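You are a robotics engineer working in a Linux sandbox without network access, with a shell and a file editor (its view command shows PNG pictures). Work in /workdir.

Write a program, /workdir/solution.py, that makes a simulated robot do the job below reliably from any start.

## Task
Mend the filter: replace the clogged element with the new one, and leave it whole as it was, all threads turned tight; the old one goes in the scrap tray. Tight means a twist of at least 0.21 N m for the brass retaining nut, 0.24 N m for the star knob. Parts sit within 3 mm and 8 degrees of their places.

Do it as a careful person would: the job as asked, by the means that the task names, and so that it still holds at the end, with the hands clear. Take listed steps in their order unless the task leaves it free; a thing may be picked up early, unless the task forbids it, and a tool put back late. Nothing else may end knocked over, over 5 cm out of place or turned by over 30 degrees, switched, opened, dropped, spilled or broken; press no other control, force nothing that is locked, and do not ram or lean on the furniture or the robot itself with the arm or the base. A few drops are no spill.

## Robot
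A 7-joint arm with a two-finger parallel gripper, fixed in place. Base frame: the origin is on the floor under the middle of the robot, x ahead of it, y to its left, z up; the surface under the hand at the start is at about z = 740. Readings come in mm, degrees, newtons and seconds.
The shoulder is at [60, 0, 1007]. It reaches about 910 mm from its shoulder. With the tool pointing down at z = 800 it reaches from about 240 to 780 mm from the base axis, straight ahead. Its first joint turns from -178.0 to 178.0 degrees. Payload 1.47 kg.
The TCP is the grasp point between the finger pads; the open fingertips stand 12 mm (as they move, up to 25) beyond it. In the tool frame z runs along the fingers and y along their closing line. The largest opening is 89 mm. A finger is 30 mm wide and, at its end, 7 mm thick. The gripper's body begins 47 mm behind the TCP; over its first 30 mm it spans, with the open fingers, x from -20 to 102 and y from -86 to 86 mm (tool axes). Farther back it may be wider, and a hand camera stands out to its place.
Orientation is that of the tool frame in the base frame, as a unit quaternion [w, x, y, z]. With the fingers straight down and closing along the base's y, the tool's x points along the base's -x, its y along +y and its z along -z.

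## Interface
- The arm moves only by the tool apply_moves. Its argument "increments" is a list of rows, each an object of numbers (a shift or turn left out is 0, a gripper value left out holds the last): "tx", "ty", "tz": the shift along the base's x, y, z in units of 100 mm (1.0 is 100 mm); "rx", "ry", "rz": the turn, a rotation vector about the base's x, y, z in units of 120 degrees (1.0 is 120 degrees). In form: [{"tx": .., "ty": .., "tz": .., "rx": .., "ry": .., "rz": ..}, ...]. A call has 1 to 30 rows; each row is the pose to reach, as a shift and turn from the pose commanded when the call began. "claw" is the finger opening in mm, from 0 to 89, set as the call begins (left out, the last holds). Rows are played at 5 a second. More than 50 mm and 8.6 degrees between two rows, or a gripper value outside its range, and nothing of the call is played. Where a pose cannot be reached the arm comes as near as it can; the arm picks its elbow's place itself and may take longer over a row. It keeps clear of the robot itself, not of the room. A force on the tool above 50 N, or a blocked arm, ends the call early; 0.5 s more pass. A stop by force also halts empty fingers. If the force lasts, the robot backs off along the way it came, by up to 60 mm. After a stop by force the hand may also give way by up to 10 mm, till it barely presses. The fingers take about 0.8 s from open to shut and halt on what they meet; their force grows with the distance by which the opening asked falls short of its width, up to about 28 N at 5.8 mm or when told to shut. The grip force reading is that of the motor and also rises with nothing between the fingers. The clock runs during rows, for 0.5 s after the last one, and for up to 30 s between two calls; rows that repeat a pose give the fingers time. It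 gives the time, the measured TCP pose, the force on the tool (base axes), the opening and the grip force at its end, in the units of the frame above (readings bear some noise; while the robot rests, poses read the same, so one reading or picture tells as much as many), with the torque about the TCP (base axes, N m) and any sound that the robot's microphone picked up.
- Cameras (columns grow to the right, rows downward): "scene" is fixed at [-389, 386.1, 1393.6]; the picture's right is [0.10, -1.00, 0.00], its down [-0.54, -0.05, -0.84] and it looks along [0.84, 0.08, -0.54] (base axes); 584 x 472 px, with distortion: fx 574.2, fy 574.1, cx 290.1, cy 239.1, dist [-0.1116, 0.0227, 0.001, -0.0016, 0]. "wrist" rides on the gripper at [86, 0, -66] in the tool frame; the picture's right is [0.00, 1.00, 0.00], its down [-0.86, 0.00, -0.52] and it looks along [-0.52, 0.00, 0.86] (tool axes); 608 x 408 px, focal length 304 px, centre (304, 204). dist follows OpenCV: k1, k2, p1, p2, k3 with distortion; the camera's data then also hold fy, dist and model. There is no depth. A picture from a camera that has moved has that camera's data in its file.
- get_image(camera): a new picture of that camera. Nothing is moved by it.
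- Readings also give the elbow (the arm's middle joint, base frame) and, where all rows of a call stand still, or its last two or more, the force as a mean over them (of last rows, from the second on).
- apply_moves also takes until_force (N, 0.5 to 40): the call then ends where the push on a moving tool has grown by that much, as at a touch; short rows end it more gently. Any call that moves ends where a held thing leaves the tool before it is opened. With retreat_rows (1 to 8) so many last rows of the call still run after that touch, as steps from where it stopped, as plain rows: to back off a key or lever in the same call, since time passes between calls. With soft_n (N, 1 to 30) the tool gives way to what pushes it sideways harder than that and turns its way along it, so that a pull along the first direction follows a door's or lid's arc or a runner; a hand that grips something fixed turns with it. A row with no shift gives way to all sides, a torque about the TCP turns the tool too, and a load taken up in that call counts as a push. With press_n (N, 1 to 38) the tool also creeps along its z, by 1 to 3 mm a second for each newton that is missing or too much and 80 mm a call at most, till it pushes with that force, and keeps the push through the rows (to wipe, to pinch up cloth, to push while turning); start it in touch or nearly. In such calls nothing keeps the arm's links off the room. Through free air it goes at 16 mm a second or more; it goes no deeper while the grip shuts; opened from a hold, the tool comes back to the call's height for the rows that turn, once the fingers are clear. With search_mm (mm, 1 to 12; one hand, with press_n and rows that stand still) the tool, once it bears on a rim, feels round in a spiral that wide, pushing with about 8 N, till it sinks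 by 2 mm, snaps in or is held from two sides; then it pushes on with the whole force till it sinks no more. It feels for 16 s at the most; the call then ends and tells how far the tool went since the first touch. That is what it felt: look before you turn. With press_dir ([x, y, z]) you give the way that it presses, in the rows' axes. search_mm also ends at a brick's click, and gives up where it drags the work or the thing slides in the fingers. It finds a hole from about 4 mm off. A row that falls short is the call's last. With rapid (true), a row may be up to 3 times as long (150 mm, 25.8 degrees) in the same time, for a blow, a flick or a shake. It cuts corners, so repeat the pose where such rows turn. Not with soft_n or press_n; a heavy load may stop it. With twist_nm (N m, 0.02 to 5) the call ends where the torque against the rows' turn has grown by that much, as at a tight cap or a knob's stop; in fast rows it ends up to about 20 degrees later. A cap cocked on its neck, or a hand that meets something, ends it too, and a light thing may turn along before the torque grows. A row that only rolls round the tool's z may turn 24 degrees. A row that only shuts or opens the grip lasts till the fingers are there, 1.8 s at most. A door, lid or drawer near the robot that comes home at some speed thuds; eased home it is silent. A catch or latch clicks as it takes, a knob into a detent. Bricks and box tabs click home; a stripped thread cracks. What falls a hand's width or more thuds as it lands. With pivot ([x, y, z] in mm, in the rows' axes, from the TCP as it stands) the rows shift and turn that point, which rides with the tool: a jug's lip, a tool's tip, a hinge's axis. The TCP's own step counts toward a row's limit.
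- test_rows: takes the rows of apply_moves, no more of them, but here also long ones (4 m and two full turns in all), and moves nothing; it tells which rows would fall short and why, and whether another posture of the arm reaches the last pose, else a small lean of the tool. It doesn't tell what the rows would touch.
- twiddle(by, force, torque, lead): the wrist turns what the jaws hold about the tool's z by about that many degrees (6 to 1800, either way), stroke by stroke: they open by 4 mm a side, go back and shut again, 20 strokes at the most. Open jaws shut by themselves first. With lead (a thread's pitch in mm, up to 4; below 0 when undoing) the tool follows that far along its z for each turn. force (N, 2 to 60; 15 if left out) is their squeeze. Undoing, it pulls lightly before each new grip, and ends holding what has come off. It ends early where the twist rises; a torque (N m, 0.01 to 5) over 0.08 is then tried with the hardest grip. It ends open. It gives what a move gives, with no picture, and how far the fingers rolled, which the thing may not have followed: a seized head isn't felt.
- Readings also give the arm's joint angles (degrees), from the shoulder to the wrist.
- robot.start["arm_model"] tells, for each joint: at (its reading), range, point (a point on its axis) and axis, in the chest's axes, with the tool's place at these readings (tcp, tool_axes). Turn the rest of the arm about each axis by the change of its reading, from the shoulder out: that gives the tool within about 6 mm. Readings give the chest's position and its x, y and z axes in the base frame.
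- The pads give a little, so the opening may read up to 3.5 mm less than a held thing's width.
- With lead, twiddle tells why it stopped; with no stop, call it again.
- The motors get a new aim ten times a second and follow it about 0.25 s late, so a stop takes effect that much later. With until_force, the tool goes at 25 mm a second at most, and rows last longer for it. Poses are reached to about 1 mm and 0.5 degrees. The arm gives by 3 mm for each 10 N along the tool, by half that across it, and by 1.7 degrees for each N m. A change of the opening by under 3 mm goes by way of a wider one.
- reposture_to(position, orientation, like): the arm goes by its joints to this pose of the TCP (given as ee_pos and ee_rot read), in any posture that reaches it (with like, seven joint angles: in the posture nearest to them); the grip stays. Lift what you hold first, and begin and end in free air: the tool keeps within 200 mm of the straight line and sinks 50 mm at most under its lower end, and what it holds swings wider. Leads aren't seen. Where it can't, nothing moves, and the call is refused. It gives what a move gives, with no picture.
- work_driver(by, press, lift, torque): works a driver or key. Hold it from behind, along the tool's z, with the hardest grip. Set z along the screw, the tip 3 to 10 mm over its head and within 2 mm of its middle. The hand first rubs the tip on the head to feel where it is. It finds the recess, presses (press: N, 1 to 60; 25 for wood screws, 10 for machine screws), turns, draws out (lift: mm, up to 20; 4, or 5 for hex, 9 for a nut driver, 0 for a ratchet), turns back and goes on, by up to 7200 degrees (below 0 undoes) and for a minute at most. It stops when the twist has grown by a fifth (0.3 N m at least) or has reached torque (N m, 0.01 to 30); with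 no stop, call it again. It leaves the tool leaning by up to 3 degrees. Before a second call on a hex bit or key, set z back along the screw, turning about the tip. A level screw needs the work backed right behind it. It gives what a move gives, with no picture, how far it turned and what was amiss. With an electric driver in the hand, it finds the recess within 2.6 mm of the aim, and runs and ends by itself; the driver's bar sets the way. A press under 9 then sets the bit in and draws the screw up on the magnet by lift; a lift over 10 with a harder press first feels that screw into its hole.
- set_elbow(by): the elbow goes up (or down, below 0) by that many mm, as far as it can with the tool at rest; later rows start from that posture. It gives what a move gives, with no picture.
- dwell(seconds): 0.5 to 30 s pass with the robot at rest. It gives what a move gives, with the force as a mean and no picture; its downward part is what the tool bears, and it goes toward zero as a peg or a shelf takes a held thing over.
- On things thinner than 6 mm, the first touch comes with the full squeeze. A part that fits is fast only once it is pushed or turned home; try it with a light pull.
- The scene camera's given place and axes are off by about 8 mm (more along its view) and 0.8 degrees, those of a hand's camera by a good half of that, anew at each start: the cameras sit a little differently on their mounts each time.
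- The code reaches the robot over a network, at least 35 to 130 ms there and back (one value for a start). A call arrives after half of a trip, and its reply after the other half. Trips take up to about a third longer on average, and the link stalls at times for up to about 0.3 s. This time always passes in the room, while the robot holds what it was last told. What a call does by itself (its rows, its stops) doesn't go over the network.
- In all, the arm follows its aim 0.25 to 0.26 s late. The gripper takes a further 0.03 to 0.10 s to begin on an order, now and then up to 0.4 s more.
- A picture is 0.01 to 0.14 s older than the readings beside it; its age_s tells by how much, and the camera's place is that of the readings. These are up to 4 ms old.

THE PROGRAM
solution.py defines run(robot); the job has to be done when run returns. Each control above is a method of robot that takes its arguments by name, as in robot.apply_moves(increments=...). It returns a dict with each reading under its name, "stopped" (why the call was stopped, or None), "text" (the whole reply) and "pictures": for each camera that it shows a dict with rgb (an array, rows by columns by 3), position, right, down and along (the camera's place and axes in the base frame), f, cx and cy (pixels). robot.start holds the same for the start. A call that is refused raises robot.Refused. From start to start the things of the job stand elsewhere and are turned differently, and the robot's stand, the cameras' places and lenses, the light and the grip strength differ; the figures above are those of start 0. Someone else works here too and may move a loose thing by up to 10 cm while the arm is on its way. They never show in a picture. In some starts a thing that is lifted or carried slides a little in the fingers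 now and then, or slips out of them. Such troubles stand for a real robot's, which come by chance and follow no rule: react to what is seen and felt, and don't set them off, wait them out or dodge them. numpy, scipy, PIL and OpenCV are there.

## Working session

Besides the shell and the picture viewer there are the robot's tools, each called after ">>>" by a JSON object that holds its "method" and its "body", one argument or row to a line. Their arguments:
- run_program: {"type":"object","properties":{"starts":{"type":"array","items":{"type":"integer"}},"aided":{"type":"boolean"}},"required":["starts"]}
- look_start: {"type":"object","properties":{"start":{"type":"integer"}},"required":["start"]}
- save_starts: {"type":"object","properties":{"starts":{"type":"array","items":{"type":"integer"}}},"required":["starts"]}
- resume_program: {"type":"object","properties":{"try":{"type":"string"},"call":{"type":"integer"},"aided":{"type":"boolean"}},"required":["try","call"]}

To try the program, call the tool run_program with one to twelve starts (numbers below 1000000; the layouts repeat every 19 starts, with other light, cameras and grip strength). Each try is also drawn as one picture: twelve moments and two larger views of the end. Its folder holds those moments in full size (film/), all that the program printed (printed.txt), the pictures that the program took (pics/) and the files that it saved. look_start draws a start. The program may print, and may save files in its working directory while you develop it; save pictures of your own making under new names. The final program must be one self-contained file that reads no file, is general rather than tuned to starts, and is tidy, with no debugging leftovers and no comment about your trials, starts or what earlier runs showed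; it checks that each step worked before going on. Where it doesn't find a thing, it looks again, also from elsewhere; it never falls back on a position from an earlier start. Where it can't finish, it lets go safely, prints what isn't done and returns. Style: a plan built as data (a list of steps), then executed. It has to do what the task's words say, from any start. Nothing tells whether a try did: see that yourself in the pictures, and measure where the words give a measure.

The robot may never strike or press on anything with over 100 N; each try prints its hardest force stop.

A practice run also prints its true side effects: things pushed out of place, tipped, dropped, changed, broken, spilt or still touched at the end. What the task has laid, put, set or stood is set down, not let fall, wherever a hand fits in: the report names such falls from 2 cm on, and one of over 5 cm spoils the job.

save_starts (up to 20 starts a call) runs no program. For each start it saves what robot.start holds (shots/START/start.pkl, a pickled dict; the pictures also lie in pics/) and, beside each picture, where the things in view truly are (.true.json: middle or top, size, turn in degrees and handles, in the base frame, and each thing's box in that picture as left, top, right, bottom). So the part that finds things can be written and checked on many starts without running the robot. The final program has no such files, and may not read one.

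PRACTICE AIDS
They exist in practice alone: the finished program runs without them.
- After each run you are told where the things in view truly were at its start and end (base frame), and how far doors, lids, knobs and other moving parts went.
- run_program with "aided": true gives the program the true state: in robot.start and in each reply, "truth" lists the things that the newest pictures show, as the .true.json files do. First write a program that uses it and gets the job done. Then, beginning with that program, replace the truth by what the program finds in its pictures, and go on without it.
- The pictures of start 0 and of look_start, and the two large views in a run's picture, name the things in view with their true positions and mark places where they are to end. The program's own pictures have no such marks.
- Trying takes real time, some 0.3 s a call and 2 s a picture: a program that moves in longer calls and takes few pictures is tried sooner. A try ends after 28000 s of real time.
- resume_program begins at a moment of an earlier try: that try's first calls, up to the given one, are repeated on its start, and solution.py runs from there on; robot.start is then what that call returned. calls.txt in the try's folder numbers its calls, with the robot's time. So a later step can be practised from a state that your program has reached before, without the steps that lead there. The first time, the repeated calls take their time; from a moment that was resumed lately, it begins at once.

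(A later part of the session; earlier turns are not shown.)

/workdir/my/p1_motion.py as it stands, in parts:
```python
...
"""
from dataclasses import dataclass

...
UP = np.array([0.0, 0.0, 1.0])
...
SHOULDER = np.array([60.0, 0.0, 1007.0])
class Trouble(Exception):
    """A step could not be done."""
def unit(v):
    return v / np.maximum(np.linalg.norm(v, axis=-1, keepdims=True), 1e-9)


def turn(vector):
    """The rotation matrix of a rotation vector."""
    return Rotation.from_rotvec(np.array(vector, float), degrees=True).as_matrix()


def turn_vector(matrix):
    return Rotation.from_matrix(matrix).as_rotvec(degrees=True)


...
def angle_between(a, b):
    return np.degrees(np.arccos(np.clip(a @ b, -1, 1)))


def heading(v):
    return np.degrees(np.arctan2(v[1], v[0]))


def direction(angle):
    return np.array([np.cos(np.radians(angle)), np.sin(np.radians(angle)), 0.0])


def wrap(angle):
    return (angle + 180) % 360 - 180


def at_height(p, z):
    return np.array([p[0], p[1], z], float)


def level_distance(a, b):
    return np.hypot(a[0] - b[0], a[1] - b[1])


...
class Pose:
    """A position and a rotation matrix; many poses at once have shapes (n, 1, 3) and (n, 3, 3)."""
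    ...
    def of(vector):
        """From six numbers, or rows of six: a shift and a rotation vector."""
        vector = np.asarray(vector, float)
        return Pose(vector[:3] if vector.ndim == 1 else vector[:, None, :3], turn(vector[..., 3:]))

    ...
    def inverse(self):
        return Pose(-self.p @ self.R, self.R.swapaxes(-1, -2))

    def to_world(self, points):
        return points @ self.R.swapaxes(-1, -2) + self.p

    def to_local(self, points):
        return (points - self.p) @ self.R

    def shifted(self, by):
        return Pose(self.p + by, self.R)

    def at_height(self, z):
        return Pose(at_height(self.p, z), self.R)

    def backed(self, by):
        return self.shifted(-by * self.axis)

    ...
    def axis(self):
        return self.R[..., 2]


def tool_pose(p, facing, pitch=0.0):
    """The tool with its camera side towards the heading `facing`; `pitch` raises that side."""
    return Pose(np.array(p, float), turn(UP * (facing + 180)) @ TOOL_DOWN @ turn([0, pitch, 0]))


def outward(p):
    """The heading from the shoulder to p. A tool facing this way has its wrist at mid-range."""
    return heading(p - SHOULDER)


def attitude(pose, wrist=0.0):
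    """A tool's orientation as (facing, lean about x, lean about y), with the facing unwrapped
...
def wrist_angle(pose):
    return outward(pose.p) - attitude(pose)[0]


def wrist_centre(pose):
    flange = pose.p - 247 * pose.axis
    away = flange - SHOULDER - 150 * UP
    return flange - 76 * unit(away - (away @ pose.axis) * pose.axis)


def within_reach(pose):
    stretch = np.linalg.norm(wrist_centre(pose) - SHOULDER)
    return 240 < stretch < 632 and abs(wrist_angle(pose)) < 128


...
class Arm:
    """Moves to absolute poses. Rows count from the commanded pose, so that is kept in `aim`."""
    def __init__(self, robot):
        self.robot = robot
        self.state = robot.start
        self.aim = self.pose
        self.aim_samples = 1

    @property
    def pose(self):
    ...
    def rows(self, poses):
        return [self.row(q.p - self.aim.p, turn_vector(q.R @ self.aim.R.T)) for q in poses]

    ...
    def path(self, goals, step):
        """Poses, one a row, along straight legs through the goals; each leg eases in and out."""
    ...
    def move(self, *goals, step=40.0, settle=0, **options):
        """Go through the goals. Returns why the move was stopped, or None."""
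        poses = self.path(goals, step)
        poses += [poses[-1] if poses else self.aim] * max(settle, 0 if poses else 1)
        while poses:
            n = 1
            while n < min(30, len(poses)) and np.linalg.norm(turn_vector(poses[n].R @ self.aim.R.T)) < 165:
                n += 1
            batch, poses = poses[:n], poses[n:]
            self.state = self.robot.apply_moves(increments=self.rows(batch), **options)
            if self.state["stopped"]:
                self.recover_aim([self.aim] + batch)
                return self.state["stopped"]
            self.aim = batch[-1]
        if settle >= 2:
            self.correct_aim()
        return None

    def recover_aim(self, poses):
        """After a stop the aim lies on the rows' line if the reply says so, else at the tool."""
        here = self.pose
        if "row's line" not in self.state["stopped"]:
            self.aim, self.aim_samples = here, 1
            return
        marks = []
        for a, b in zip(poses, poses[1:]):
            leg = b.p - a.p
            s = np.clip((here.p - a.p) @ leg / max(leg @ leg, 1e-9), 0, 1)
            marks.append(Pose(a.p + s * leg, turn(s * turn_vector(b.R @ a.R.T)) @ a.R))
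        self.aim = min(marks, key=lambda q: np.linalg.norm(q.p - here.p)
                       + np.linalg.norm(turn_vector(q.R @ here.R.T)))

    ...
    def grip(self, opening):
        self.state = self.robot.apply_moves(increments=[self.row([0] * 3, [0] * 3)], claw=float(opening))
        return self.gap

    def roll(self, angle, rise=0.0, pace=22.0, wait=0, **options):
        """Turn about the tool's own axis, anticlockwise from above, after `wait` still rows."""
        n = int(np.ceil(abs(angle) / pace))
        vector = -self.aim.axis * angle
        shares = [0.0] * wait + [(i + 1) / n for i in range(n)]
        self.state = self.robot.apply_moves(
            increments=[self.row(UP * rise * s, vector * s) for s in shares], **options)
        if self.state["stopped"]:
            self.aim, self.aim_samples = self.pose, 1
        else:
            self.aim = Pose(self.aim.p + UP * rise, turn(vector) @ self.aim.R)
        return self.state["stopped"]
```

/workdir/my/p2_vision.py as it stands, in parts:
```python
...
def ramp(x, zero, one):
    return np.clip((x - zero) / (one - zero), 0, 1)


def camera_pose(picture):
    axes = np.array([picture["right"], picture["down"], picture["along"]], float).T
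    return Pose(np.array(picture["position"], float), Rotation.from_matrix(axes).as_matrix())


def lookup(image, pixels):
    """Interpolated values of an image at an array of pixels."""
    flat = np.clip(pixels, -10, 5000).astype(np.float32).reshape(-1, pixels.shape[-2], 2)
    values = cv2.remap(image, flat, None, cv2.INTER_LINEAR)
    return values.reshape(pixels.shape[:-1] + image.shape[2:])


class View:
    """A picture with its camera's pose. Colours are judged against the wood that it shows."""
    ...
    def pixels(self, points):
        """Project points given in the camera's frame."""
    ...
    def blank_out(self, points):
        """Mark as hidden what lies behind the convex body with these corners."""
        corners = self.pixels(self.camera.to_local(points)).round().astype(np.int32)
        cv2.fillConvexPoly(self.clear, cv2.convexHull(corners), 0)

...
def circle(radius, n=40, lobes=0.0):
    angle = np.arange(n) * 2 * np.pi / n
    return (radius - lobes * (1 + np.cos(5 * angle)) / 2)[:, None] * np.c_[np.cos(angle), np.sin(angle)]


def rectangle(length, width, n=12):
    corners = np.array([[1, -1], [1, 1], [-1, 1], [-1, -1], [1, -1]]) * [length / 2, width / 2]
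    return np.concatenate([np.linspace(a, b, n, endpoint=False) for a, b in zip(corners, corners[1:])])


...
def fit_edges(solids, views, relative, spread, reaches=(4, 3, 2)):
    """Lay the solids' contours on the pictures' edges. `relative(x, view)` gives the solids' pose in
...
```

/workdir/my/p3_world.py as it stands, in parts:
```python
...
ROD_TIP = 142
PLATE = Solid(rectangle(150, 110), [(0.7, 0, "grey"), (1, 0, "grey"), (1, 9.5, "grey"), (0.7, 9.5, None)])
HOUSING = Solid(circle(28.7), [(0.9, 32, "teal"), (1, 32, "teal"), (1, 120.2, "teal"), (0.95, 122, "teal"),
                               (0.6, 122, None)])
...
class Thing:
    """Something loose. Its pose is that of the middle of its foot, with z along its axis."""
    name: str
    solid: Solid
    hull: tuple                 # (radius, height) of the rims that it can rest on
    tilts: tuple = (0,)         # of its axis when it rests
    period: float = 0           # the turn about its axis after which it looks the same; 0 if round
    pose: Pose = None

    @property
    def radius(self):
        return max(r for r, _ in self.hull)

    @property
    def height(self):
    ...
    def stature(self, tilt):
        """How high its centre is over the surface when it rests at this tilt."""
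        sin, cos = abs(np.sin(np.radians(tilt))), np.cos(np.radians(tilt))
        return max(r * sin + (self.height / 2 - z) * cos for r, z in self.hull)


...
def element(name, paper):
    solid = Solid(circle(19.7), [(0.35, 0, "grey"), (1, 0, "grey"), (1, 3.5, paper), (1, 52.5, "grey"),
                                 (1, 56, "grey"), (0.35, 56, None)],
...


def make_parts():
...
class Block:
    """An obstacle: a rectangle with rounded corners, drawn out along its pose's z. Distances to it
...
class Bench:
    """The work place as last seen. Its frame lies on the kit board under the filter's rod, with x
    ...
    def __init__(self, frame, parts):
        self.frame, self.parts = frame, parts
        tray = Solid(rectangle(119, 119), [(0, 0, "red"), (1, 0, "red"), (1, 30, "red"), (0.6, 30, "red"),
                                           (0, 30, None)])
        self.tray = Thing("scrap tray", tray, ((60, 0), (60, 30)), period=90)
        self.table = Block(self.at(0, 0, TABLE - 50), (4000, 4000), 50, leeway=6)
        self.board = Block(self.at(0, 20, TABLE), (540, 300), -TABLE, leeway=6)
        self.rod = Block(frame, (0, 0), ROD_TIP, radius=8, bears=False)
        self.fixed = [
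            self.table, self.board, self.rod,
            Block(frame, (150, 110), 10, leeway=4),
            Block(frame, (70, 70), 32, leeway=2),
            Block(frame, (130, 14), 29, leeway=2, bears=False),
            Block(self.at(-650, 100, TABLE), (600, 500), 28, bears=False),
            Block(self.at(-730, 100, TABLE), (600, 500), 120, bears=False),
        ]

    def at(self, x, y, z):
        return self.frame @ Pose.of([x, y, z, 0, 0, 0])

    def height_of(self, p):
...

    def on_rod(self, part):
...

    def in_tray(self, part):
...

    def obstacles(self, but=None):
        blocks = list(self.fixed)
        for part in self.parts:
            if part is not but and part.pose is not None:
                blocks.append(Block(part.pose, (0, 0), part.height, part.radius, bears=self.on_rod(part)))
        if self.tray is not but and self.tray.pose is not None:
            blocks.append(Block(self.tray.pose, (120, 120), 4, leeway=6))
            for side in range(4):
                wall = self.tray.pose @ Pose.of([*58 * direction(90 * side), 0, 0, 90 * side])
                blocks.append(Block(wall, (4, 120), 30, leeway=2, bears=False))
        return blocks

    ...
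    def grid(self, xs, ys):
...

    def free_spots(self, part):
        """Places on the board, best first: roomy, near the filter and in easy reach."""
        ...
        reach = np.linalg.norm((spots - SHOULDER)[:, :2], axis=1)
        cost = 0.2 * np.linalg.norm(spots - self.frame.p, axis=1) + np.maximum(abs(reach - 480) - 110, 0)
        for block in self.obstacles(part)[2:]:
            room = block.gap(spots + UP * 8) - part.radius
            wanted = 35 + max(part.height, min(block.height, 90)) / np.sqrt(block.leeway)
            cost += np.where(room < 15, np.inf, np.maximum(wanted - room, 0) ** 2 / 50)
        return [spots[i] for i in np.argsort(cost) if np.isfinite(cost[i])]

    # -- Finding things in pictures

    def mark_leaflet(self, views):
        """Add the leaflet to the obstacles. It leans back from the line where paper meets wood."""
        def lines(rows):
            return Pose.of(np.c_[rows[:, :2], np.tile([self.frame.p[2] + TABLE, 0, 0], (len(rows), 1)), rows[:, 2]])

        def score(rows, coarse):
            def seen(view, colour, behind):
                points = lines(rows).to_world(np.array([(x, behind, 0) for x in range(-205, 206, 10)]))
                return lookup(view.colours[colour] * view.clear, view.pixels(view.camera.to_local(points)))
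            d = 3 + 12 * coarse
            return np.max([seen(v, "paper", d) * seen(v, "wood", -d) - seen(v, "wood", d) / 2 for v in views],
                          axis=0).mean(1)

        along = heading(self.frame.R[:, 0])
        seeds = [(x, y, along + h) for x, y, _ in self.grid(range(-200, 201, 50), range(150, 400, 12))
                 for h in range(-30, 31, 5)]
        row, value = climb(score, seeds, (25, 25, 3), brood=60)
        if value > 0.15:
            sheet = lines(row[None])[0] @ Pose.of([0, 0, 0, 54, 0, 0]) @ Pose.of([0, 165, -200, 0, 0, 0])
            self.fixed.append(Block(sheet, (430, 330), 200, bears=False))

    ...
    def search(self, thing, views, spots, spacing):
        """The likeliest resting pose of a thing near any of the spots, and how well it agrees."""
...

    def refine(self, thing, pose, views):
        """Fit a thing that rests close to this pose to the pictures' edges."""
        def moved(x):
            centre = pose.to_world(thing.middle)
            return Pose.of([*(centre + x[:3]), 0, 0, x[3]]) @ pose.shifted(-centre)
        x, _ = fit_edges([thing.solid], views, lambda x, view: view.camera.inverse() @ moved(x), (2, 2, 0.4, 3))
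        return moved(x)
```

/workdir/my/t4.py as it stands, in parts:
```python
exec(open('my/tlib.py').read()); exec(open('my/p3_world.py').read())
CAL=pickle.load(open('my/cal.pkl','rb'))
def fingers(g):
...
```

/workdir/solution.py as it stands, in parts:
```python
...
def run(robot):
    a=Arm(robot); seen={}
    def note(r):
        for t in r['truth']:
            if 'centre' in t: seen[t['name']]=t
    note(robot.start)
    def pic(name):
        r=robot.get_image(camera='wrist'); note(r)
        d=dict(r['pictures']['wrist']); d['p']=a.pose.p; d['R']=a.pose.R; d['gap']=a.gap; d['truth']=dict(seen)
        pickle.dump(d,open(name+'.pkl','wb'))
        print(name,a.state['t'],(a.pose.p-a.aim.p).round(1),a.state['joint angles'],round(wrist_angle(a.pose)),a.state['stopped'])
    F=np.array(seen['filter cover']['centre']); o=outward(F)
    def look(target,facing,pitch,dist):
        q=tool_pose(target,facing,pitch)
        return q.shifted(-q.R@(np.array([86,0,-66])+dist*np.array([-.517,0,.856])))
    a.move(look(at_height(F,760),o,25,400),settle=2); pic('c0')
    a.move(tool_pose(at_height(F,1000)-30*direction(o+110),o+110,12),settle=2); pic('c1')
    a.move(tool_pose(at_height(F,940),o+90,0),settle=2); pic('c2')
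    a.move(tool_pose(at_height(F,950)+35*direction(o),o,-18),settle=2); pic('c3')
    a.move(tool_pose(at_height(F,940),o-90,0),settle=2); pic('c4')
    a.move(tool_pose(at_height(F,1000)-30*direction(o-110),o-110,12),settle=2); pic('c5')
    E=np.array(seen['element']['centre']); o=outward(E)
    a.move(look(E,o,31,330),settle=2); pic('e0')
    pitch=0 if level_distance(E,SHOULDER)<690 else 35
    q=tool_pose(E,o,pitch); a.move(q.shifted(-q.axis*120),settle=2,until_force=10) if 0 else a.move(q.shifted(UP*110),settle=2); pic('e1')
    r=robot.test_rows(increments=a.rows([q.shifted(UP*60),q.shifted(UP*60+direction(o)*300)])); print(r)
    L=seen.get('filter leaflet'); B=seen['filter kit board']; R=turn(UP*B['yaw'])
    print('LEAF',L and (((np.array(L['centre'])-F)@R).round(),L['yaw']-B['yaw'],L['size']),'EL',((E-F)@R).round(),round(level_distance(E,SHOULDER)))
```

```bash
cd /workdir; python3 - <<'E'
s=open('my/p1_motion.py').read()
a=s.index('def within_reach'); b=s.index('# ----',a)
s=s[:a]+'''def stretch(pose):
    return np.linalg.norm(wrist_centre(pose) - SHOULDER)


def within_reach(pose):
    return 250 < stretch(pose) < 628 and abs(wrist_angle(pose)) < 125


def fingertip(gap):
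    """How far the fingertips stand beyond the TCP."""
    return 25 - 13 * (gap / 89) ** 2.2


def finger_hulls(gap):
    tip = fingertip(gap) + 1
    return [np.array([(x, side * (gap / 2 + y), z) for x in (-15.5, 15.5)
                      for y, z in ((-0.5, tip), (8, tip), (-0.5, tip - 60), (26, tip - 60))]) for side in (-1, 1)]


def hand_spheres(gaps):
    """Spheres (x, y, z, radius) in the tool's frame that stand for the hand at these openings."""
    spheres = [(x, side * (gap / 2 + y), fingertip(gap) - back, radius) for gap in gaps for side in (-1, 1)
               for x in (-15, 0, 15) for y, back, radius in ((0, 0, 0), (7, 0, 0), (0, 12, 0), (7, 12, 1), (7, 26, 5))]
    spheres += [(0, side * (max(gaps) * share + y), z, 16) for side in (-1, 1)
                for share, y, z in ((0.5, 12, -25), (0.3, 44, -52))]
    spheres += [(x, y, -62, 15) for x in (-15, 15) for y in (-28, 0, 28)]
    spheres += [(-44, 0, -76, 21), (-44, 0, -106, 21), (55, 0, -75, 16), (88, 0, -64, 20)]
    return np.array(spheres + [(0, 0, z, 47) for z in (-100, -140, -180, -240)], float)


def forearm_spheres(pose):
    """Spheres in the base frame along the forearm, with the elbow up."""
    wrist = wrist_centre(pose)
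    span, inward = stretch(pose), unit(SHOULDER - wrist)
    along = np.clip((351 ** 2 - 298 ** 2 + span ** 2) / (2 * span), -350, 350)
    to_elbow = along * inward + np.sqrt(351 ** 2 - along ** 2) * unit(UP - inward[2] * inward)
    return np.array([[*(wrist + s * to_elbow), 62] for s in (0, 0.15, 0.3, 0.5)])


'''+s[b:]
s=s.replace('''            self.aim = batch[-1]
        if settle''','''            self.aim = batch[-1]
        if "press_n" in options:
            self.reset_aim()
        elif settle''').replace("        elif settle >= 2","        elif settle >= 2")
s=s.replace('''        self.aim = self.pose
        self.aim_samples = 1

''','''        self.reset_aim()

''')
s=s.replace('''    def recover_aim(''','''    def reset_aim(self):
        self.aim, self.aim_samples = self.pose, 1

    def recover_aim(''')
s=s.replace("self.aim, self.aim_samples = here, 1","self.reset_aim()")
s=s[:s.index('    def roll(')]+'''    def roll(self, angle, rise=0.0, pace=22.0, **options):
        """Turn about the tool's own axis, anticlockwise from above, by `pace` degrees a row."""
        n = int(np.ceil(abs(angle) / pace))
        vector = -self.aim.axis * angle
        self.state = self.robot.apply_moves(
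            increments=[self.row(UP * rise * s, vector * s) for s in np.arange(1, n + 1) / n], **options)
        if self.state["stopped"] or "press_n" in options:
            self.reset_aim()
        else:
            self.aim = Pose(self.aim.p + UP * rise, turn(vector) @ self.aim.R)
        return self.state["stopped"]

    def straighten(self, pose):
        """Go by the joints to a pose in free air, in the posture with the elbow on top."""
        x, y, z, w = Rotation.from_matrix(pose.R).as_quat()
        like = [outward(pose.p), 0, 0, 95, 0, 85, wrist_angle(pose)]
        self.state = self.robot.reposture_to(position=pose.p.tolist(), orientation=[w, x, y, z],
                                             like=[float(angle) for angle in like])
        self.reset_aim()
'''
open('my/p1_motion.py','w').write(s)
s=open('my/p3_world.py').read()
s=s.replace('''    def refine(self''','''    def search_rod(self, part, views):
        """The likeliest pose of a part on the rod, and how well it agrees."""
        def poses(rows):
            zero = np.zeros((len(rows), 2))
            return self.frame @ Pose.of(np.c_[zero, np.maximum(rows[:, 0], part.seat - 3), zero, rows[:, 1]])

        def score(rows, coarse):
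            matches = np.array([part.solid.match(view, poses(rows), 3 * coarse) for view in views])
            return matches.prod(1).sum(0) / np.maximum(matches[:, 1].sum(0), 0.7)

        seeds = [(z, spin) for z in range(int(part.seat), ROD_TIP + 2, 3) for spin in range(0, part.period + 1, 12)]
        row, value = climb(score, seeds, (1.5, 6 if part.period else 0))
        return poses(row[None])[0], value

    def refine(self''')
s=s.replace("period: float = 0 ","period: int = 0   ")
s+='''

def find_housing(view, spots, spacing):
    """The bench frame that best explains a teal can on a dark plate on wood, and its score."""
    def frames(rows):
        return Pose.of(np.c_[rows[:, :2], np.tile([spots[0, 2], 0, 0], (len(rows), 1)), rows[:, 2]])

    def share(colour, points):
        return lookup(view.colours[colour] * view.clear, view.pixels(view.camera.to_local(points))).mean(1)

    def score(rows, coarse):
        can, plate = (solid.match(view, frames(rows), spacing * coarse) for solid in (HOUSING, PLATE))
        wood = share("wood", frames(rows).to_world(np.c_[rectangle(180, 140, 6), np.zeros(24)]))
        return np.sqrt(can[0] * can[1] * plate[0] * plate[1]) * wood

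    teal = share("teal", spots[:, None] + np.c_[circle(15, 6), np.tile([70, 110], 3)])
    seeds = [(p[0], p[1], outward(p) - 90 + h) for p in spots[teal > 0.4] for h in range(-75, 76, 15)]
    if not seeds:
        return None, 0.0
    row, value = climb(score, seeds, (spacing / 2, spacing / 2, 6))
    return frames(row[None])[0], value
'''
open('my/p3_world.py','w').write(s)
E
cat > my/p4_job.py <<'E'


# ---------------------------------------------------------------------------------------------
# The job
# ---------------------------------------------------------------------------------------------

BOARD_TOP = 758.0       # first guess; the filter's pictures give the true height
SEEN = 0.45             # the agreement from which a thing counts as found
TWIST = 0.4             # N m, what both threads are tightened to
STROKE = 216            # degrees of one turn of the wrist on a thread


def lean(held):
    """The angle, about the closing line, between a held part's axis and the fingers."""
    return np.degrees(np.arctan2(-held.axis[0], -held.axis[2]))


class Job:
    def __init__(self, robot):
        self.robot, self.arm = robot, Arm(robot)
        self.mount = self.arm.pose.inverse() @ camera_pose(robot.start["pictures"]["wrist"])
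        self.parts = make_parts()
        self.bench = None
        self.held = None        # the part in the hand
        self.in_hand = None     # its pose in the tool's frame

    # -- Moving

    def move(self, *goals, **options):
        """Move, and make sure that what is held stays. Returns whether an asked-for touch came."""
        stopped = self.arm.move(*goals, **options)
        if self.held and (self.arm.gap < self.held.width - 6 or "left the" in (stopped or "")):
            part, self.held = self.held, None
            raise Trouble(f"the {part.name} slipped out of the fingers")
        if stopped and not options.keys() & {"until_force", "press_n"}:
            raise Trouble(f"the arm was stopped: {stopped}")
        return bool(stopped)

    def clearance(self, poses, gaps=None, but=None, load=None):
        """How far the arm, and a part at the pose `load` in the hand, stay from all else."""
        spheres = hand_spheres(gaps or [self.arm.gap])
        if load:
            spheres = np.r_[spheres, np.c_[load.to_world(self.held.solid.points), 0 * self.held.solid.points[:, 0]][::3]]
        spheres = np.concatenate([np.r_[np.c_[q.to_world(spheres[:, :3]), spheres[:, 3]], forearm_spheres(q)]
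                                  for q in poses])
        return self.bench.clearance(spheres[:, :3], spheres[:, 3], but)

    def travel(self, goal, settle=2):
        """Go to a pose by the lowest way that is clear."""
        def raised(pose, z):
            pose = pose.at_height(max(z, pose.p[2]))
            for _ in range(30):
                if stretch(pose) > 628:
                    pose = pose.shifted(-5 * direction(outward(pose.p)))
            return pose

        start, load = self.arm.aim, self.held and self.in_hand
        needed = min(18, self.clearance([start, goal], load=load) - 2)
        heights = np.arange(max(start.p[2], goal.p[2]), 1180, 20)
        for route in [[goal]] + [[raised(start, z), raised(goal, z), goal] for z in heights]:
            poses = self.arm.path(route, 15)
            if not poses or min(map(stretch, poses)) > 200 and self.clearance(poses, load=load) > needed:
                self.move(*route, settle=settle)
                return
        raise Trouble("there is no clear way for the arm")

    def open_to(self, gap):
        if abs(self.arm.gap - gap) > 3:
            self.arm.grip(gap)

    # -- Looking

    def look(self):
        picture = self.robot.get_image(camera="wrist")["pictures"]["wrist"]
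        view = View(picture, self.arm.pose @ self.mount, self.arm.pose)
        for finger in finger_hulls(self.arm.gap):
            view.blank_out(view.tool.to_world(finger))
        return view

    def viewpoint(self, target, distance, facing, pitch):
        """The tool pose from which the hand's camera looks at a point."""
        tool = tool_pose(target, facing, pitch)
        return tool.shifted(-tool.R @ self.mount.to_world(UP * distance))

    def overviews(self):
        """Pictures of the bench from one side after the other."""
        self.open_to(89)
        away = heading(self.bench.frame.R[:, 1])
        for x, y, distance, aside in ((0, 60, 430, 0), (-170, 110, 330, 35), (170, 60, 330, -35),
                                      (-120, -40, 330, -70), (120, -40, 330, 70), (0, 170, 330, 0)):
            for pitch in (20, 10, 30, 0, 40):
                pose = self.viewpoint(self.bench.at(x, y, 0).p, distance, away + aside, pitch)
                if within_reach(pose) and stretch(pose) > 330 and self.clearance([pose]) > 30:
                    self.travel(pose)
                    yield self.look()
                    break

    def recognise(self, thing, views):
        """Update a thing's pose from the views: try where it was, then everywhere."""
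        bench, pose, score = self.bench, None, 0
        if thing.pose is not None and bench.on_rod(thing):
            pose, score = bench.search_rod(thing, views)
        elif thing.pose is not None:
            near = thing.centre + [(x, y, 0) for x in range(-8, 9, 4) for y in range(-8, 9, 4)]
            pose, score = bench.search(thing, views, near, 4)
        if score < SEEN + 0.1:
            spacing = int(np.clip(thing.radius / 2.5, 7, 16))
            spots = bench.grid(range(-330, 350, spacing), range(-160, 340, spacing))
            finds = [(pose, score), bench.search(thing, views, spots, spacing)]
            if thing is not bench.tray:
                finds.append(bench.search_rod(thing, views))
            pose, score = max(finds, key=lambda find: find[1])
        if score < SEEN:
            return False
        thing.pose = pose
        if not bench.on_rod(thing):
            thing.pose = bench.refine(thing, pose, views)
        return True

    def find(self, thing):
        """Find a thing from where the hand is, or else from elsewhere."""
        if self.recognise(thing, [self.look()]):
            return
        for view in self.overviews():
            if self.recognise(thing, [view]):
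                return
        raise Trouble(f"the {thing.name} is nowhere to be seen")

    def inspect(self):
        """Measure how the held part sits between the fingers."""
        part, view = self.held, self.look()
        pinch = self.in_hand.to_world(UP * part.pinch)

        def sitting(x):
            shift, tilt, spin, zero = x[..., :3], x[..., 3], x[..., 4], 0 * x[..., 0]
            return (Pose.of(np.concatenate([pinch + shift, np.stack([zero, tilt, zero], -1)], -1))
                    @ (self.in_hand.shifted(-pinch) @ Pose.of(np.stack([zero] * 5 + [spin], -1))))

        def score(rows, coarse):
            match, share = part.solid.match(view, view.tool @ sitting(rows), 2 * coarse)
            return match * ramp(share, 0.3, 0.6) * (1 - 0.1 * np.tanh(np.linalg.norm(rows[:, :4], axis=1) / 8))

        seeds = [(x, 0, z, tilt, spin) for x in range(-12, 13, 3) for z in range(-12, 19, 3)
                 for tilt in range(-24, 25, 6) for spin in range(0, max(part.period, 1), 18)]
        row, value = climb(score, seeds, (1.5, 0.7 if part.period else 0.2, 1.5, 3, 8 if part.period else 0))
        if value < 0.25:
            raise Trouble(f"the {part.name} does not sit well in the fingers")
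        x, _ = fit_edges([part.solid], [view], lambda x, _: self.mount.inverse() @ sitting(row + x),
                         (1, 0.5, 1, 1.5, 3), reaches=(3, 2))
        self.in_hand = sitting(row + x)

    # -- Finding the filter

    def sightings(self):
        """Pictures that may show the filter: the fixed camera's, and the hand's from all round."""
        first = outward(self.arm.pose.p)
        for bearing in (first, 45, 0, 90, -45, -90):
            if bearing != first:
                self.move(tool_pose(at_height(SHOULDER + 430 * direction(bearing), 1130), bearing, 20), settle=2)
            picture = self.robot.get_image(camera="scene")["pictures"]["scene"]
            yield View(picture, camera_pose(picture))
            yield self.look()

    def find_filter(self):
        """Find the filter roughly, then measure it and the hand camera's mount together."""
        self.open_to(89)
        self.move(self.arm.aim.at_height(max(self.arm.aim.p[2], 1120)))
        everywhere = np.array([(x, y, BOARD_TOP) for x in range(-400, 900, 12) for y in range(-850, 850, 12)])
        for view in self.sightings():
            frame, score = find_housing(view, everywhere, 12)
            if score < 0.2:
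                continue
            above = tool_pose(at_height(frame.p, 1120), outward(frame.p), 10)
            try:
                self.arm.straighten(above)
            except self.robot.Refused:
                self.move(above)
            self.move(above, settle=2)
            frame, score = find_housing(self.look(), everywhere[np.linalg.norm(everywhere - frame.p, axis=1) < 90], 8)
            if score > 0.25:
                self.calibrate(frame)
                return
        raise Trouble("the filter is nowhere to be seen")

    def calibrate(self, frame):
        views = []
        for aside, ahead, height, pitch in ((100, -30, 240, 14), (90, 0, 178, 0), (0, 35, 195, -18),
                                            (-90, 0, 178, 0), (-100, -30, 240, 14)):
            facing = outward(frame.p) + aside
            self.move(tool_pose(frame.p + ahead * direction(facing) + height * UP, facing, pitch), settle=3)
            views.append(self.look())

        def relative(x, view):
            return (view.tool @ self.mount @ Pose.of(x[4:])).inverse() @ frame @ Pose.of([*x[:3], 0, 0, x[3]])

        x, share = fit_edges([PLATE, HOUSING], views, relative, (5, 5, 3, 2, 5, 5, 5, 0.6, 0.6, 0.6),
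                             reaches=(20, 14, 8, 4, 3, 2))
        if share < 0.5:
            raise Trouble("the filter's outline does not fit its pictures")
        self.mount = self.mount @ Pose.of(x[4:])
        self.bench = Bench(frame @ Pose.of([*x[:3], 0, 0, x[3]]), list(self.parts.values()))
        for name in ("knob", "cover", "nut", "old"):
            self.parts[name].pose = self.bench.at(0, 0, self.parts[name].seat)

    def survey(self):
        """Find the leaflet, the tray and the new element."""
        missing, views = [self.bench.tray, self.parts["new"]], []
        for view in self.overviews():
            views.append(view)
            self.bench.mark_leaflet(views)
            missing = [thing for thing in missing if not self.recognise(thing, [view])]
            if not missing:
                return
        raise Trouble(f"the {missing[0].name} is nowhere to be seen")

    # -- Picking up and setting down

    def plan_grasp(self, part):
        """The tool pose that pinches a part as nearly in line with it as there is room for."""
        sides = [part.pose]
        if part.reversible and part.tilt > 45:
            sides.append(part.pose @ Pose.of([0, 0, part.height, 0, 180, 0]))
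        if abs(part.pose.axis[2]) > 0.9:
            facings = heading(part.pose.R[:, 0]) + 90 + np.arange(0, 360, 36 if part.period else 12)
        else:
            facings = heading(part.pose.axis) + np.array([0, 180])
        floor = part.centre - UP * part.stature(part.tilt)
        tips = np.array([(x, 0, fingertip(part.width)) for x in (-15, 15)])
        options = []
        for pose, facing, pitch in product(sides, facings, range(-40, 51, 5)):
            tool = tool_pose(pose.to_world(UP * part.pinch), facing, pitch).backed(14)
            angle = abs(lean(tool.inverse() @ pose))
            for point, normal in [(floor, UP)] + [(pose.p, pose.axis)] * int(angle < 60):
                tool = tool.shifted(normal * max(0, 3.5 - ((tool.to_world(tips) - point) @ normal).min()))
            if within_reach(tool) and within_reach(tool.backed(60)):
                options.append((angle + abs(wrist_angle(tool)) / 12, tool, pose))
        options.sort(key=lambda option: option[0])
        for slack, (_, tool, pose) in product((14, 4), options):
            if self.clearance([tool, tool.backed(30), tool.backed(60)], [part.width, part.width + 18], part) > slack:
                part.pose = pose
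                return tool
        raise Trouble(f"the {part.name} lies where the hand cannot get at it")

    def approach(self, part):
        """Bring the open fingers round a part, checking on the way that it is still there."""
        if part.pose is None:
            self.find(part)
        for _ in range(6):
            self.open_to(part.width + 18)
            self.travel(self.plan_grasp(part).backed(60))
            self.find(part)
            grasp = self.plan_grasp(part)
            offset = self.arm.aim.inverse() @ grasp.backed(60)
            if np.linalg.norm(offset.p) > 12 or np.linalg.norm(turn_vector(offset.R)) > 25:
                continue
            self.travel(grasp.backed(45), settle=0)
            before = part.centre
            touched = self.move(grasp, step=5, settle=2, until_force=5)
            if not touched and self.recognise(part, [self.look()]) and level_distance(part.centre, before) < 3:
                return
            self.move(grasp.backed(60), step=20, settle=2)
            self.find(part)
        raise Trouble(f"the fingers do not get round the {part.name}")

    def shut_on(self, part):
        if abs(self.arm.grip(0) - part.width) > 4:
            self.arm.grip(part.width + 18)
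            raise Trouble(f"the fingers missed the {part.name}")

    def take(self, part):
        """Lift a part that the fingers have shut on clear of the rod or the surface."""
        rise = ROD_TIP + 12 - self.bench.height_of(part.pose.p) if self.bench.on_rod(part) else 25
        self.held, self.in_hand, part.pose = part, self.arm.pose.inverse() @ part.pose, None
        self.in_hand.p[1] -= self.in_hand.to_world(UP * part.pinch)[1]
        if self.move(self.arm.aim.shifted(UP * rise), step=5, until_force=12):
            self.release()
            raise Trouble(f"the {part.name} does not come free")

    def pick(self, part):
        self.approach(part)
        if part.pitch and self.bench.on_rod(part):
            self.unscrew(part)
        else:
            self.shut_on(part)
        self.take(part)

    def release(self):
        """Let go of the held part where it is, and back off."""
        part, self.held = self.held, None
        part.pose = self.arm.pose @ self.in_hand
        self.arm.grip(part.width + 14)
        self.move(self.arm.aim.backed(60), step=20, settle=2)

    def carrying(self, centre, facing, tilt=0.0):
        """The tool pose that puts the held part's centre at a point, with its axis at this tilt."""
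        tool = tool_pose(centre, facing, tilt - lean(self.in_hand))
        return tool.shifted(-tool.R @ self.in_hand.to_world(self.held.middle))

    def plan_rest(self, spots):
        """The centre, facing and tilt at which to rest the held part, as upright as can be."""
        part = self.held
        tilts = [sign * tilt for tilt in part.tilts for sign in (1, -1)[:1 + bool(tilt)]]
        for tilt in (tilt for tilt in tilts if -46 < tilt - lean(self.in_hand) < 56):
            for slack, spot in product((14, 4), spots[:40]):
                centre = at_height(spot, self.bench.floor(spot) + part.stature(tilt))
                for aside in sorted(range(-105, 106, 15), key=abs):
                    rest = centre, outward(spot) + aside, tilt
                    tool = self.carrying(*rest)
                    way = [tool, tool.shifted(UP * 20), tool.backed(60)]
                    if (all(map(within_reach, way)) and self.clearance(way, [part.width, part.width + 14]) > slack
                            and self.clearance([tool.shifted(UP * 5)], load=self.in_hand) > slack):
                        return rest
        raise Trouble(f"there is no place to set the {part.name} down")

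    def set_down(self, spots):
        """Lower the held part onto the first of the spots that has room, till it touches."""
        part = self.held
        for _ in range(4):
            centre, facing, tilt = self.plan_rest(spots)
            self.travel(self.carrying(centre + UP * 20, facing, tilt))
            self.inspect()
            self.move(self.carrying(centre + UP * 8, facing, tilt), step=5, until_force=3)
            touched = self.move(self.carrying(centre - UP * 8, facing, tilt), step=2.5, until_force=3)
            if touched and (self.arm.pose @ self.in_hand).to_world(part.middle)[2] < centre[2] + 6:
                self.release()
                self.find(part)
                return
            self.move(self.arm.aim.shifted(UP * 30), step=20)
            if touched:
                spots = [spot for spot in spots if level_distance(spot, centre) > 2 * part.radius]
        raise Trouble(f"the {part.name} finds no rest")

    # -- Threads

    def regrip(self, part, wrist):
        """Take a new hold of a part on the rod, with the wrist near this angle."""
        self.open_to(part.width + 13)
        angle = wrist_angle(self.arm.aim) - wrist
        if part.period:
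            angle = 36 * round(angle / 36)
        if abs(angle) > 5:
            self.arm.roll(angle)
        hold = self.bench.frame.p + UP * (self.bench.height_of(part.pose.p) + part.pinch + 14)
        self.move(tool_pose(hold, attitude(self.arm.aim)[0]), step=5, settle=2)
        self.shut_on(part)

    def stroke(self, part, angle, **options):
        """Turn a gripped part along its thread. Returns whether the twist ended the stroke."""
        height = self.bench.height_of(part.pose.p)
        rise = np.clip(height + part.pitch * angle / 360, part.seat, max(height, part.thread_start)) - height
        stopped = self.arm.roll(angle, rise, **options)
        part.pose = part.pose @ Pose.of([0, 0, rise, 0, 0, angle])
        return bool(stopped)

    def is_threaded(self, part):
        """Pull lightly on a gripped part."""
        before = self.arm.aim
        if self.move(before.shifted(UP * 4.5), step=1.5, until_force=5):
            return True
        part.pose = part.pose.shifted(UP * 4.5)
        return False

    def unscrew(self, part):
        for _ in range(20):
            self.regrip(part, STROKE / 2)
            self.stroke(part, STROKE)
            if not self.is_threaded(part):
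                return
        raise Trouble(f"the {part.name} does not come off its thread")

    def start_thread(self, part):
        """Turn a part under light pressure till its thread has caught."""
        for _ in range(5):
            self.regrip(part, -STROKE / 2)
            self.stroke(part, -STROKE, pace=12, press_n=3, twist_nm=0.15)
            if self.is_threaded(part):
                return
            self.move(self.arm.aim.shifted(-UP * 4.5), step=1.5, until_force=3)
            part.pose = self.bench.at(0, 0, part.thread_start)
        raise Trouble(f"the thread of the {part.name} does not catch")

    def run_down(self, part):
        """Turn a part down to its seat, slowly at the end."""
        for _ in range(20):
            self.regrip(part, -STROKE / 2)
            near = self.bench.height_of(part.pose.p) - part.seat < 1.7 * part.pitch
            if self.stroke(part, -STROKE, pace=8 if near else 22, twist_nm=0.12):
                return
        raise Trouble(f"the {part.name} does not come to a stop")

    def tighten(self, part):
        """Turn in small steps till the twist is reached or the fingers slip."""
        for _ in range(3):
            self.arm.grip(part.width + 13)
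            idle = self.arm.twist
            self.regrip(part, -STROKE / 4)
            twists = []
            while len(twists) < 30 and max(twists, default=0) < TWIST:
                self.arm.roll(-4)
                twists.append(self.arm.twist - idle)
            if max(twists) > 1.3 * part.tight:
                return
        raise Trouble(f"the {part.name} does not get tight")

    # -- The steps of the plan

    def take_off(self, name):
        """Take a part off the filter and rest it on the board."""
        part = self.parts[name]
        if self.held is not part:
            self.pick(part)
        self.set_down(self.bench.free_spots(part))

    def scrap(self, name):
        part, tray = self.parts[name], self.bench.tray
        for _ in range(4):
            if self.held is not part:
                self.pick(part)
            self.travel(self.carrying(tray.centre + UP * 110, outward(tray.centre), lean(self.in_hand)))
            if not self.recognise(tray, [self.look()]):
                self.set_down(self.bench.free_spots(part))
                self.find(tray)
                continue
            self.set_down([tray.pose.to_world(np.array([x, y, 0])) for x in (0, -22, 22) for y in (0, -22, 22)])
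            self.find(tray)
            if self.bench.in_tray(part):
                return
        raise Trouble(f"the {part.name} is not in the tray")

    def put_on(self, name):
        """Lower a part over the rod till it rests on its seat or on the start of its thread."""
        part, bench = self.parts[name], self.bench

        def over_rod(foot):
            along = heading(bench.frame.R[:, 0])
            facing = min((along, along + 180), key=lambda f: abs(wrap(f - outward(bench.frame.p))))
            return self.carrying(bench.at(0, 0, foot).p + part.middle, facing)

        for _ in range(8):
            if self.held is not part:
                self.pick(part)
            if abs(lean(self.in_hand)) < 12:
                self.travel(over_rod(ROD_TIP + 14))
                self.inspect()
                if abs(lean(self.in_hand)) < 12:
                    break
            self.set_down(bench.free_spots(part))
        else:
            raise Trouble(f"the {part.name} does not get in line with the fingers")
        self.move(over_rod(ROD_TIP + 5), step=10, settle=2)
        for _ in range(4):
            foot = bench.height_of((self.arm.pose @ self.in_hand).p)
            goal = self.arm.aim.shifted(UP * (part.thread_start - 5 - foot))
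            self.move(goal, step=4, until_force=4)
            if bench.height_of((self.arm.pose @ self.in_hand).p) < part.thread_start + 2.5:
                break
            self.move(self.arm.aim, settle=5, press_n=6, search_mm=4)
        else:
            self.move(over_rod(ROD_TIP + 14), step=5, until_force=12)
            raise Trouble(f"the {part.name} does not go over the rod")
        self.release()
        self.find(part)
        if not bench.on_rod(part) or bench.height_of(part.pose.p) > part.thread_start + 3:
            raise Trouble(f"the {part.name} does not sit on the filter")

    def screw_tight(self, name):
        part = self.parts[name]
        if part.pose is None or not self.bench.on_rod(part):
            self.put_on(name)
        self.approach(part)
        self.start_thread(part)
        self.run_down(part)
        self.tighten(part)
        self.arm.grip(part.width + 14)
        self.move(self.arm.aim.backed(50), step=20, settle=2)
        self.find(part)
        if not self.bench.on_rod(part) or self.bench.height_of(part.pose.p) > part.seat + 3:
            raise Trouble(f"the {part.name} is not down on its seat")

    def stand_back(self):
        """Leave the hand above the bench and check the result from there."""
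        views = [next(self.overviews())]
        old = self.parts["old"]
        if self.recognise(self.bench.tray, views) and self.recognise(old, views) and not self.bench.in_tray(old):
            self.scrap("old")
            next(self.overviews())

    # -- When a step goes wrong

    def back_off(self):
        """Get the hand into free air. A held part stays in it."""
        self.arm.move(settle=3)
        if self.held is None:
            self.arm.grip(min(89, max(self.arm.gap + 14, 50)))
            self.arm.move(self.arm.aim.backed(30), step=5, until_force=15)

    def give_up(self):
        """Rest what is held and clear the hand."""
        try:
            if self.held:
                self.set_down(self.bench.free_spots(self.held))
        except Trouble:
            if self.held:
                self.arm.move(self.arm.aim.shifted(-UP * 200), step=4, until_force=3)
        self.arm.grip(89)
        self.arm.move(self.arm.aim.shifted(UP * max(0, 1000 - self.arm.aim.p[2])), step=5, until_force=15)


@dataclass
class Step:
    aim: str
    action: callable
    arguments: tuple = ()


PLAN = [
    Step("find the filter", Job.find_filter),
    Step("find the new element and the tray", Job.survey),
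    Step("unscrew the star knob", Job.take_off, ("knob",)),
    Step("lift the cover off", Job.take_off, ("cover",)),
    Step("unscrew the retaining nut", Job.take_off, ("nut",)),
    Step("put the clogged element in the scrap tray", Job.scrap, ("old",)),
    Step("put the new element on", Job.put_on, ("new",)),
    Step("put the retaining nut on", Job.put_on, ("nut",)),
    Step("turn the retaining nut tight", Job.screw_tight, ("nut",)),
    Step("put the cover on", Job.put_on, ("cover",)),
    Step("put the star knob on", Job.put_on, ("knob",)),
    Step("turn the star knob tight", Job.screw_tight, ("knob",)),
    Step("check the result with the hand clear", Job.stand_back),
]


def carry_out(job, step, attempts=5):
    for _ in range(attempts):
        try:
            step.action(job, *step.arguments)
            return True
        except (Trouble, job.robot.Refused) as trouble:
            print(f"{step.aim}: {trouble}")
            job.back_off()
    return False


def run(robot):
    job = Job(robot)
    for i, step in enumerate(PLAN):
        if not carry_out(job, step):
            job.give_up()
            print("Not done: " + "; ".join(left.aim for left in PLAN[i:]))
            return
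    print("The filter has its new element and both threads are tight.")
E
sed -i 's/^from dataclasses import dataclass/from dataclasses import dataclass\nfrom itertools import product/' my/p1_motion.py
python3 - <<'E'
s=open('/workdir/my/p3_world.py').read()
s=s.replace('''            self.fixed.append(Block(sheet, (430, 330), 200, bears=False))''','''            self.leaflet = [Block(sheet, (430, 330), 200, bears=False)]''')
s=s.replace("        blocks = list(self.fixed)\n","        blocks = self.fixed + self.leaflet\n")
s=s.replace("        self.table = Block","        self.leaflet = []\n        self.table = Block")
open('/workdir/my/p3_world.py','w').write(s)
E
cat > my/dev_tail.py <<'E'


# ======================= development harness (not part of the final file) =======================
import pickle as _pk, time as _tm, sys as _sys
_N={'knob':'star knob','cover':'filter cover','nut':'brass retaining nut','old':'clogged element','new':'element'}
_S=dict(n=0,calls=0,truth={},log=open('log.txt','w'),job=None,pic=None)
def _L(*a):
    j=_S['job']; print(f"[{_S['calls']} t{j.arm.state['t']:.0f}]" if j else '',*a,file=_S['log'],flush=True)
class _Rob:
    def __init__(s,r): s.r=r; s.start=r.start; s.Refused=r.Refused
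    def __getattr__(s,n):
        f=getattr(s.r,n)
        def g(**k):
            r=f(**k); _S['calls']+=1
            if n=='get_image':
                _S['pic']=list(r['pictures'].values())[0]; _S['truth']={t['name']:t for t in r.get('truth',[]) if 'centre' in t}
            else:
                o={a:b for a,b in k.items() if a!='increments'}
                if r.get('stopped') or 'press_n' in k or 'sound' in r['text'] or n!='apply_moves':
                    _L('  CALL',n,o if n=='apply_moves' else '',r['ee_pos'],'F',r['ft_force'],'T',r['wrist_torque'][2],'gap',r['finger_gap'],'|',r['stopped'],'|',' '.join(l for l in r['text'].split('\n') if not l.split(':')[0] in('t','ee_pos','ee_rot','ft_force','wrist_torque','finger_gap','grip_force','joint angles','elbow','chest position','chest axes','truth','mean force'))[:400])
                _S.setdefault('trace',[]).append((r['t'],o,r['ee_pos'],r['ee_rot'],r['ft_force'],r['wrist_torque'],r['finger_gap'],r['grip_force'],r['joint angles'],r['stopped']))
            return r
        return g
def _key(job,th):
    for k,p in job.parts.items():
        if p is th: return k
    return 'tray'
def _err(job,th,pose):
    t=_S['truth'].get(_N.get(_key(job,th),'scrap tray'))
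    if pose is None or t is None: return 'no truth' if pose is not None else None
    return f"err {(pose.to_world(th.middle)-t['centre']).round(1)} tilt {angle_between(pose.axis,UP):.1f}/{t['tilt']}"
def _wrap(cls,name,after=None,before=None):
    f=getattr(cls,name)
    def g(s,*a,**k):
        if before: before(s,*a,**k)
        r=f(s,*a,**k)
        if after: after(s,r,*a,**k)
        return r
    setattr(cls,name,g)
def _look(j,v):
    _S['n']+=1; who=_sys._getframe(2).f_code.co_name; d=dict(_S['pic']); T=lambda q:None if q is None else (q.p,q.R)
    d.update(p=v.tool.p,R=v.tool.R,gap=j.arm.gap,truth=_S['truth'],mount=T(j.mount),bench=T(j.bench and j.bench.frame),parts={k:T(p.pose) for k,p in j.parts.items()},tray=T(j.bench and j.bench.tray.pose),
      leaflet=T(j.bench.leaflet[0].pose) if j.bench and j.bench.leaflet else None,held=j.held and _key(j,j.held),in_hand=T(j.in_hand),who=who,call=_S['calls'])
    _pk.dump(d,open(f"v{_S['n']:03d}.pkl",'wb'))
_wrap(Job,'look',_look)
_wrap(Job,'recognise',lambda j,r,th,v:_L(f"v{_S['n']} recognise",_key(j,th),r,_S.pop('sc',None),_err(j,th,th.pose),th.pose is not None and j.bench.frame.to_local(th.pose.p).round(1)))
_wrap(Bench,'search',lambda b,r,*a:_S.setdefault('sc',[]).append(round(float(r[1]),2)))
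_wrap(Bench,'search_rod',lambda b,r,*a:_S.setdefault('sc',[]).append('rod%.2f'%r[1]))
_climb=climb
def climb(*a,**k):
    r=_climb(*a,**k); _S['climb']=r[1]; return r
_fh=find_housing
def find_housing(*a):
    r=_fh(*a); _L('housing',r[0] and (r[0].p.round(1),round(heading(r[0].R[:,0]),1)),round(r[1],2)); return r
_wrap(Job,'inspect',lambda j,r:_L(f"v{_S['n']} inspect",_key(j,j.held),round(_S['climb'],2),'was',_S['was'],'now',j.in_hand.p.round(1),round(lean(j.in_hand),1),_err(j,j.held,j.arm.pose@j.in_hand),'gap',j.arm.gap),lambda j:_S.update(was=(j.in_hand.p.round(1),round(float(lean(j.in_hand)),1))))
_wrap(Job,'calibrate',lambda j,r,f:_L('calibrated',j.bench.frame.p.round(2),round(heading(j.bench.frame.R[:,0]),2),j.mount.p.round(2),_S['truth'].get('filter cover',{}).get('centre')))
_wrap(Job,'plan_grasp',lambda j,r,p:_L('grasp',_key(j,p),r.p.round(1),'wrist',round(wrist_angle(r)),'lean',round(lean(r.inverse()@p.pose)),'J',j.arm.state['joint angles']))
_wrap(Job,'plan_rest',lambda j,r,s:_L('rest',j.bench.frame.to_local(r[0]).round(),round(wrap(outward(r[0])-r[1])),r[2]))
_wrap(Job,'stroke',lambda j,r,p,a,**k:_L('stroke',_key(j,p),a,k,r,'h',round(j.bench.height_of(p.pose.p),1),'F',j.arm.force,'T',j.arm.twist,'gap',j.arm.gap))
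_wrap(Arm,'roll',lambda a,r,x,*_,**k:abs(x)<5 and _L('  tw',a.twist))
_co=carry_out
def carry_out(job,step):
    _L('==== STEP',step.aim); _S['job']=job
    r=_co(job,step); _pk.dump(_S.get('trace'),open('trace.pkl','wb')); return r
_print=print
def print(*a,**k):
    if 'file' not in k: _L('PRINT',*a)
    _print(*a,**k)
_run=run
def run(robot):
    np.set_printoptions(legacy='1.25',suppress=True)
    _run(_Rob(robot)); print('t',_S['job'].arm.state['t'],'calls',_S['calls'],'pics',_S['n'])
E
cat > my/build.sh <<'E'
#!/bin/bash
cd /workdir; cat my/p1_motion.py my/p2_vision.py my/p3_world.py my/p4_job.py > solution.py
[ "$1" = final ] || cat my/dev_tail.py $1 >> solution.py
python3 -m py_compile solution.py && wc -l solution.py
E
chmod +x my/build.sh; my/build.sh; python3 -c "import numpy; print(numpy.__version__)"
cat > my/t5.py <<'E'
exec(open('my/tlib.py').read()); exec(open('my/p3_world.py').read())
everywhere = np.array([(x, y, 758.) for x in range(-400, 900, 12) for y in range(-850, 850, 12)])
for s in range(19):
    d=pickle.load(open(f'shots/{s}/start.pkl','rb')); T={t['name']:t for c in('scene','wrist') for t in json.load(open(f'shots/{s}/pics/000_{c}.true.json'))['things'] if 'centre' in t}
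    out=[s]
    for c in('scene','wrist'):
        p=d['pictures'][c]; t=time.time(); f,sc=find_housing(View(p,camera_pose(p)),everywhere,12)
        out.append(f"{c} {sc:.2f} {(f.p-T['filter cover']['centre'])[:2].round() if f else None} {heading(f.R[:,0])-T['filter cover']['yaw'] if f else 0:.0f} {time.time()-t:.1f}s |")
    print(*out)
E
python3 my/t5.py
```

```text
1392 solution.py
2.3.5
0 scene 0.40 [ -7. -16.] -0 0.6s | wrist 0.52 [4. 5.] 0 0.3s |
1 scene 0.46 [12. -6.] -0 0.5s | wrist 0.28 [ 4. -1.] 0 0.4s |
2 scene 0.50 [7. 7.] 0 0.7s | wrist 0.45 [ 1. -1.] -0 0.4s |
3 scene 0.53 [ 12. -15.] 3 0.5s | wrist 0.05 [ 320. -236.] 10 0.2s |
4 scene 0.25 [-9. 14.] -1 0.4s | wrist 0.38 [1. 3.] -2 0.3s |
5 scene 0.48 [-7. -2.] 1 0.5s | wrist 0.32 [ 3. -2.] -1 0.4s |
6 scene 0.52 [-20.  27.] 1 0.5s | wrist 0.42 [-2. -4.] -0 0.3s |
7 scene 0.25 [  1. -12.] 0 0.4s | wrist 0.03 [264.  97.] 14 0.2s |
8 scene 0.47 [-3. -6.] 1 0.6s | wrist 0.00 None 0 0.1s |
9 scene 0.31 [11.  9.] 0 0.5s | wrist 0.02 [366.  58.] 5 0.3s |
10 scene 0.42 [-1. -1.] -1 0.4s | wrist 0.00 None 0 0.1s |
11 scene 0.40 [-3.  0.] 0 0.5s | wrist 0.02 [344.  55.] 1 0.3s |
12 scene 0.47 [-3.  5.] 1 0.5s | wrist 0.48 [ 3. -0.] 0 0.4s |
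13 scene 0.46 [ -7. -22.] -0 0.4s | wrist 0.26 [4. 1.] 1 0.3s |
14 scene 0.44 [-17.   1.] 0 0.4s | wrist 0.27 [ 4. -1.] -0 0.3s |
15 scene 0.46 [8. 0.] 0 0.5s | wrist 0.46 [3. 2.] -0 0.3s |
16 scene 0.51 [ 37. -27.] 1 0.6s | wrist 0.39 [-2.  3.] -2 0.4s |
17 scene 0.40 [6. 8.] -0 0.5s | wrist 0.42 [1. 0.] -1 0.5s |
18 scene 0.41 [-4. -7.] -1 0.6s | wrist 0.38 [7. 1.] 1 0.5s |
```

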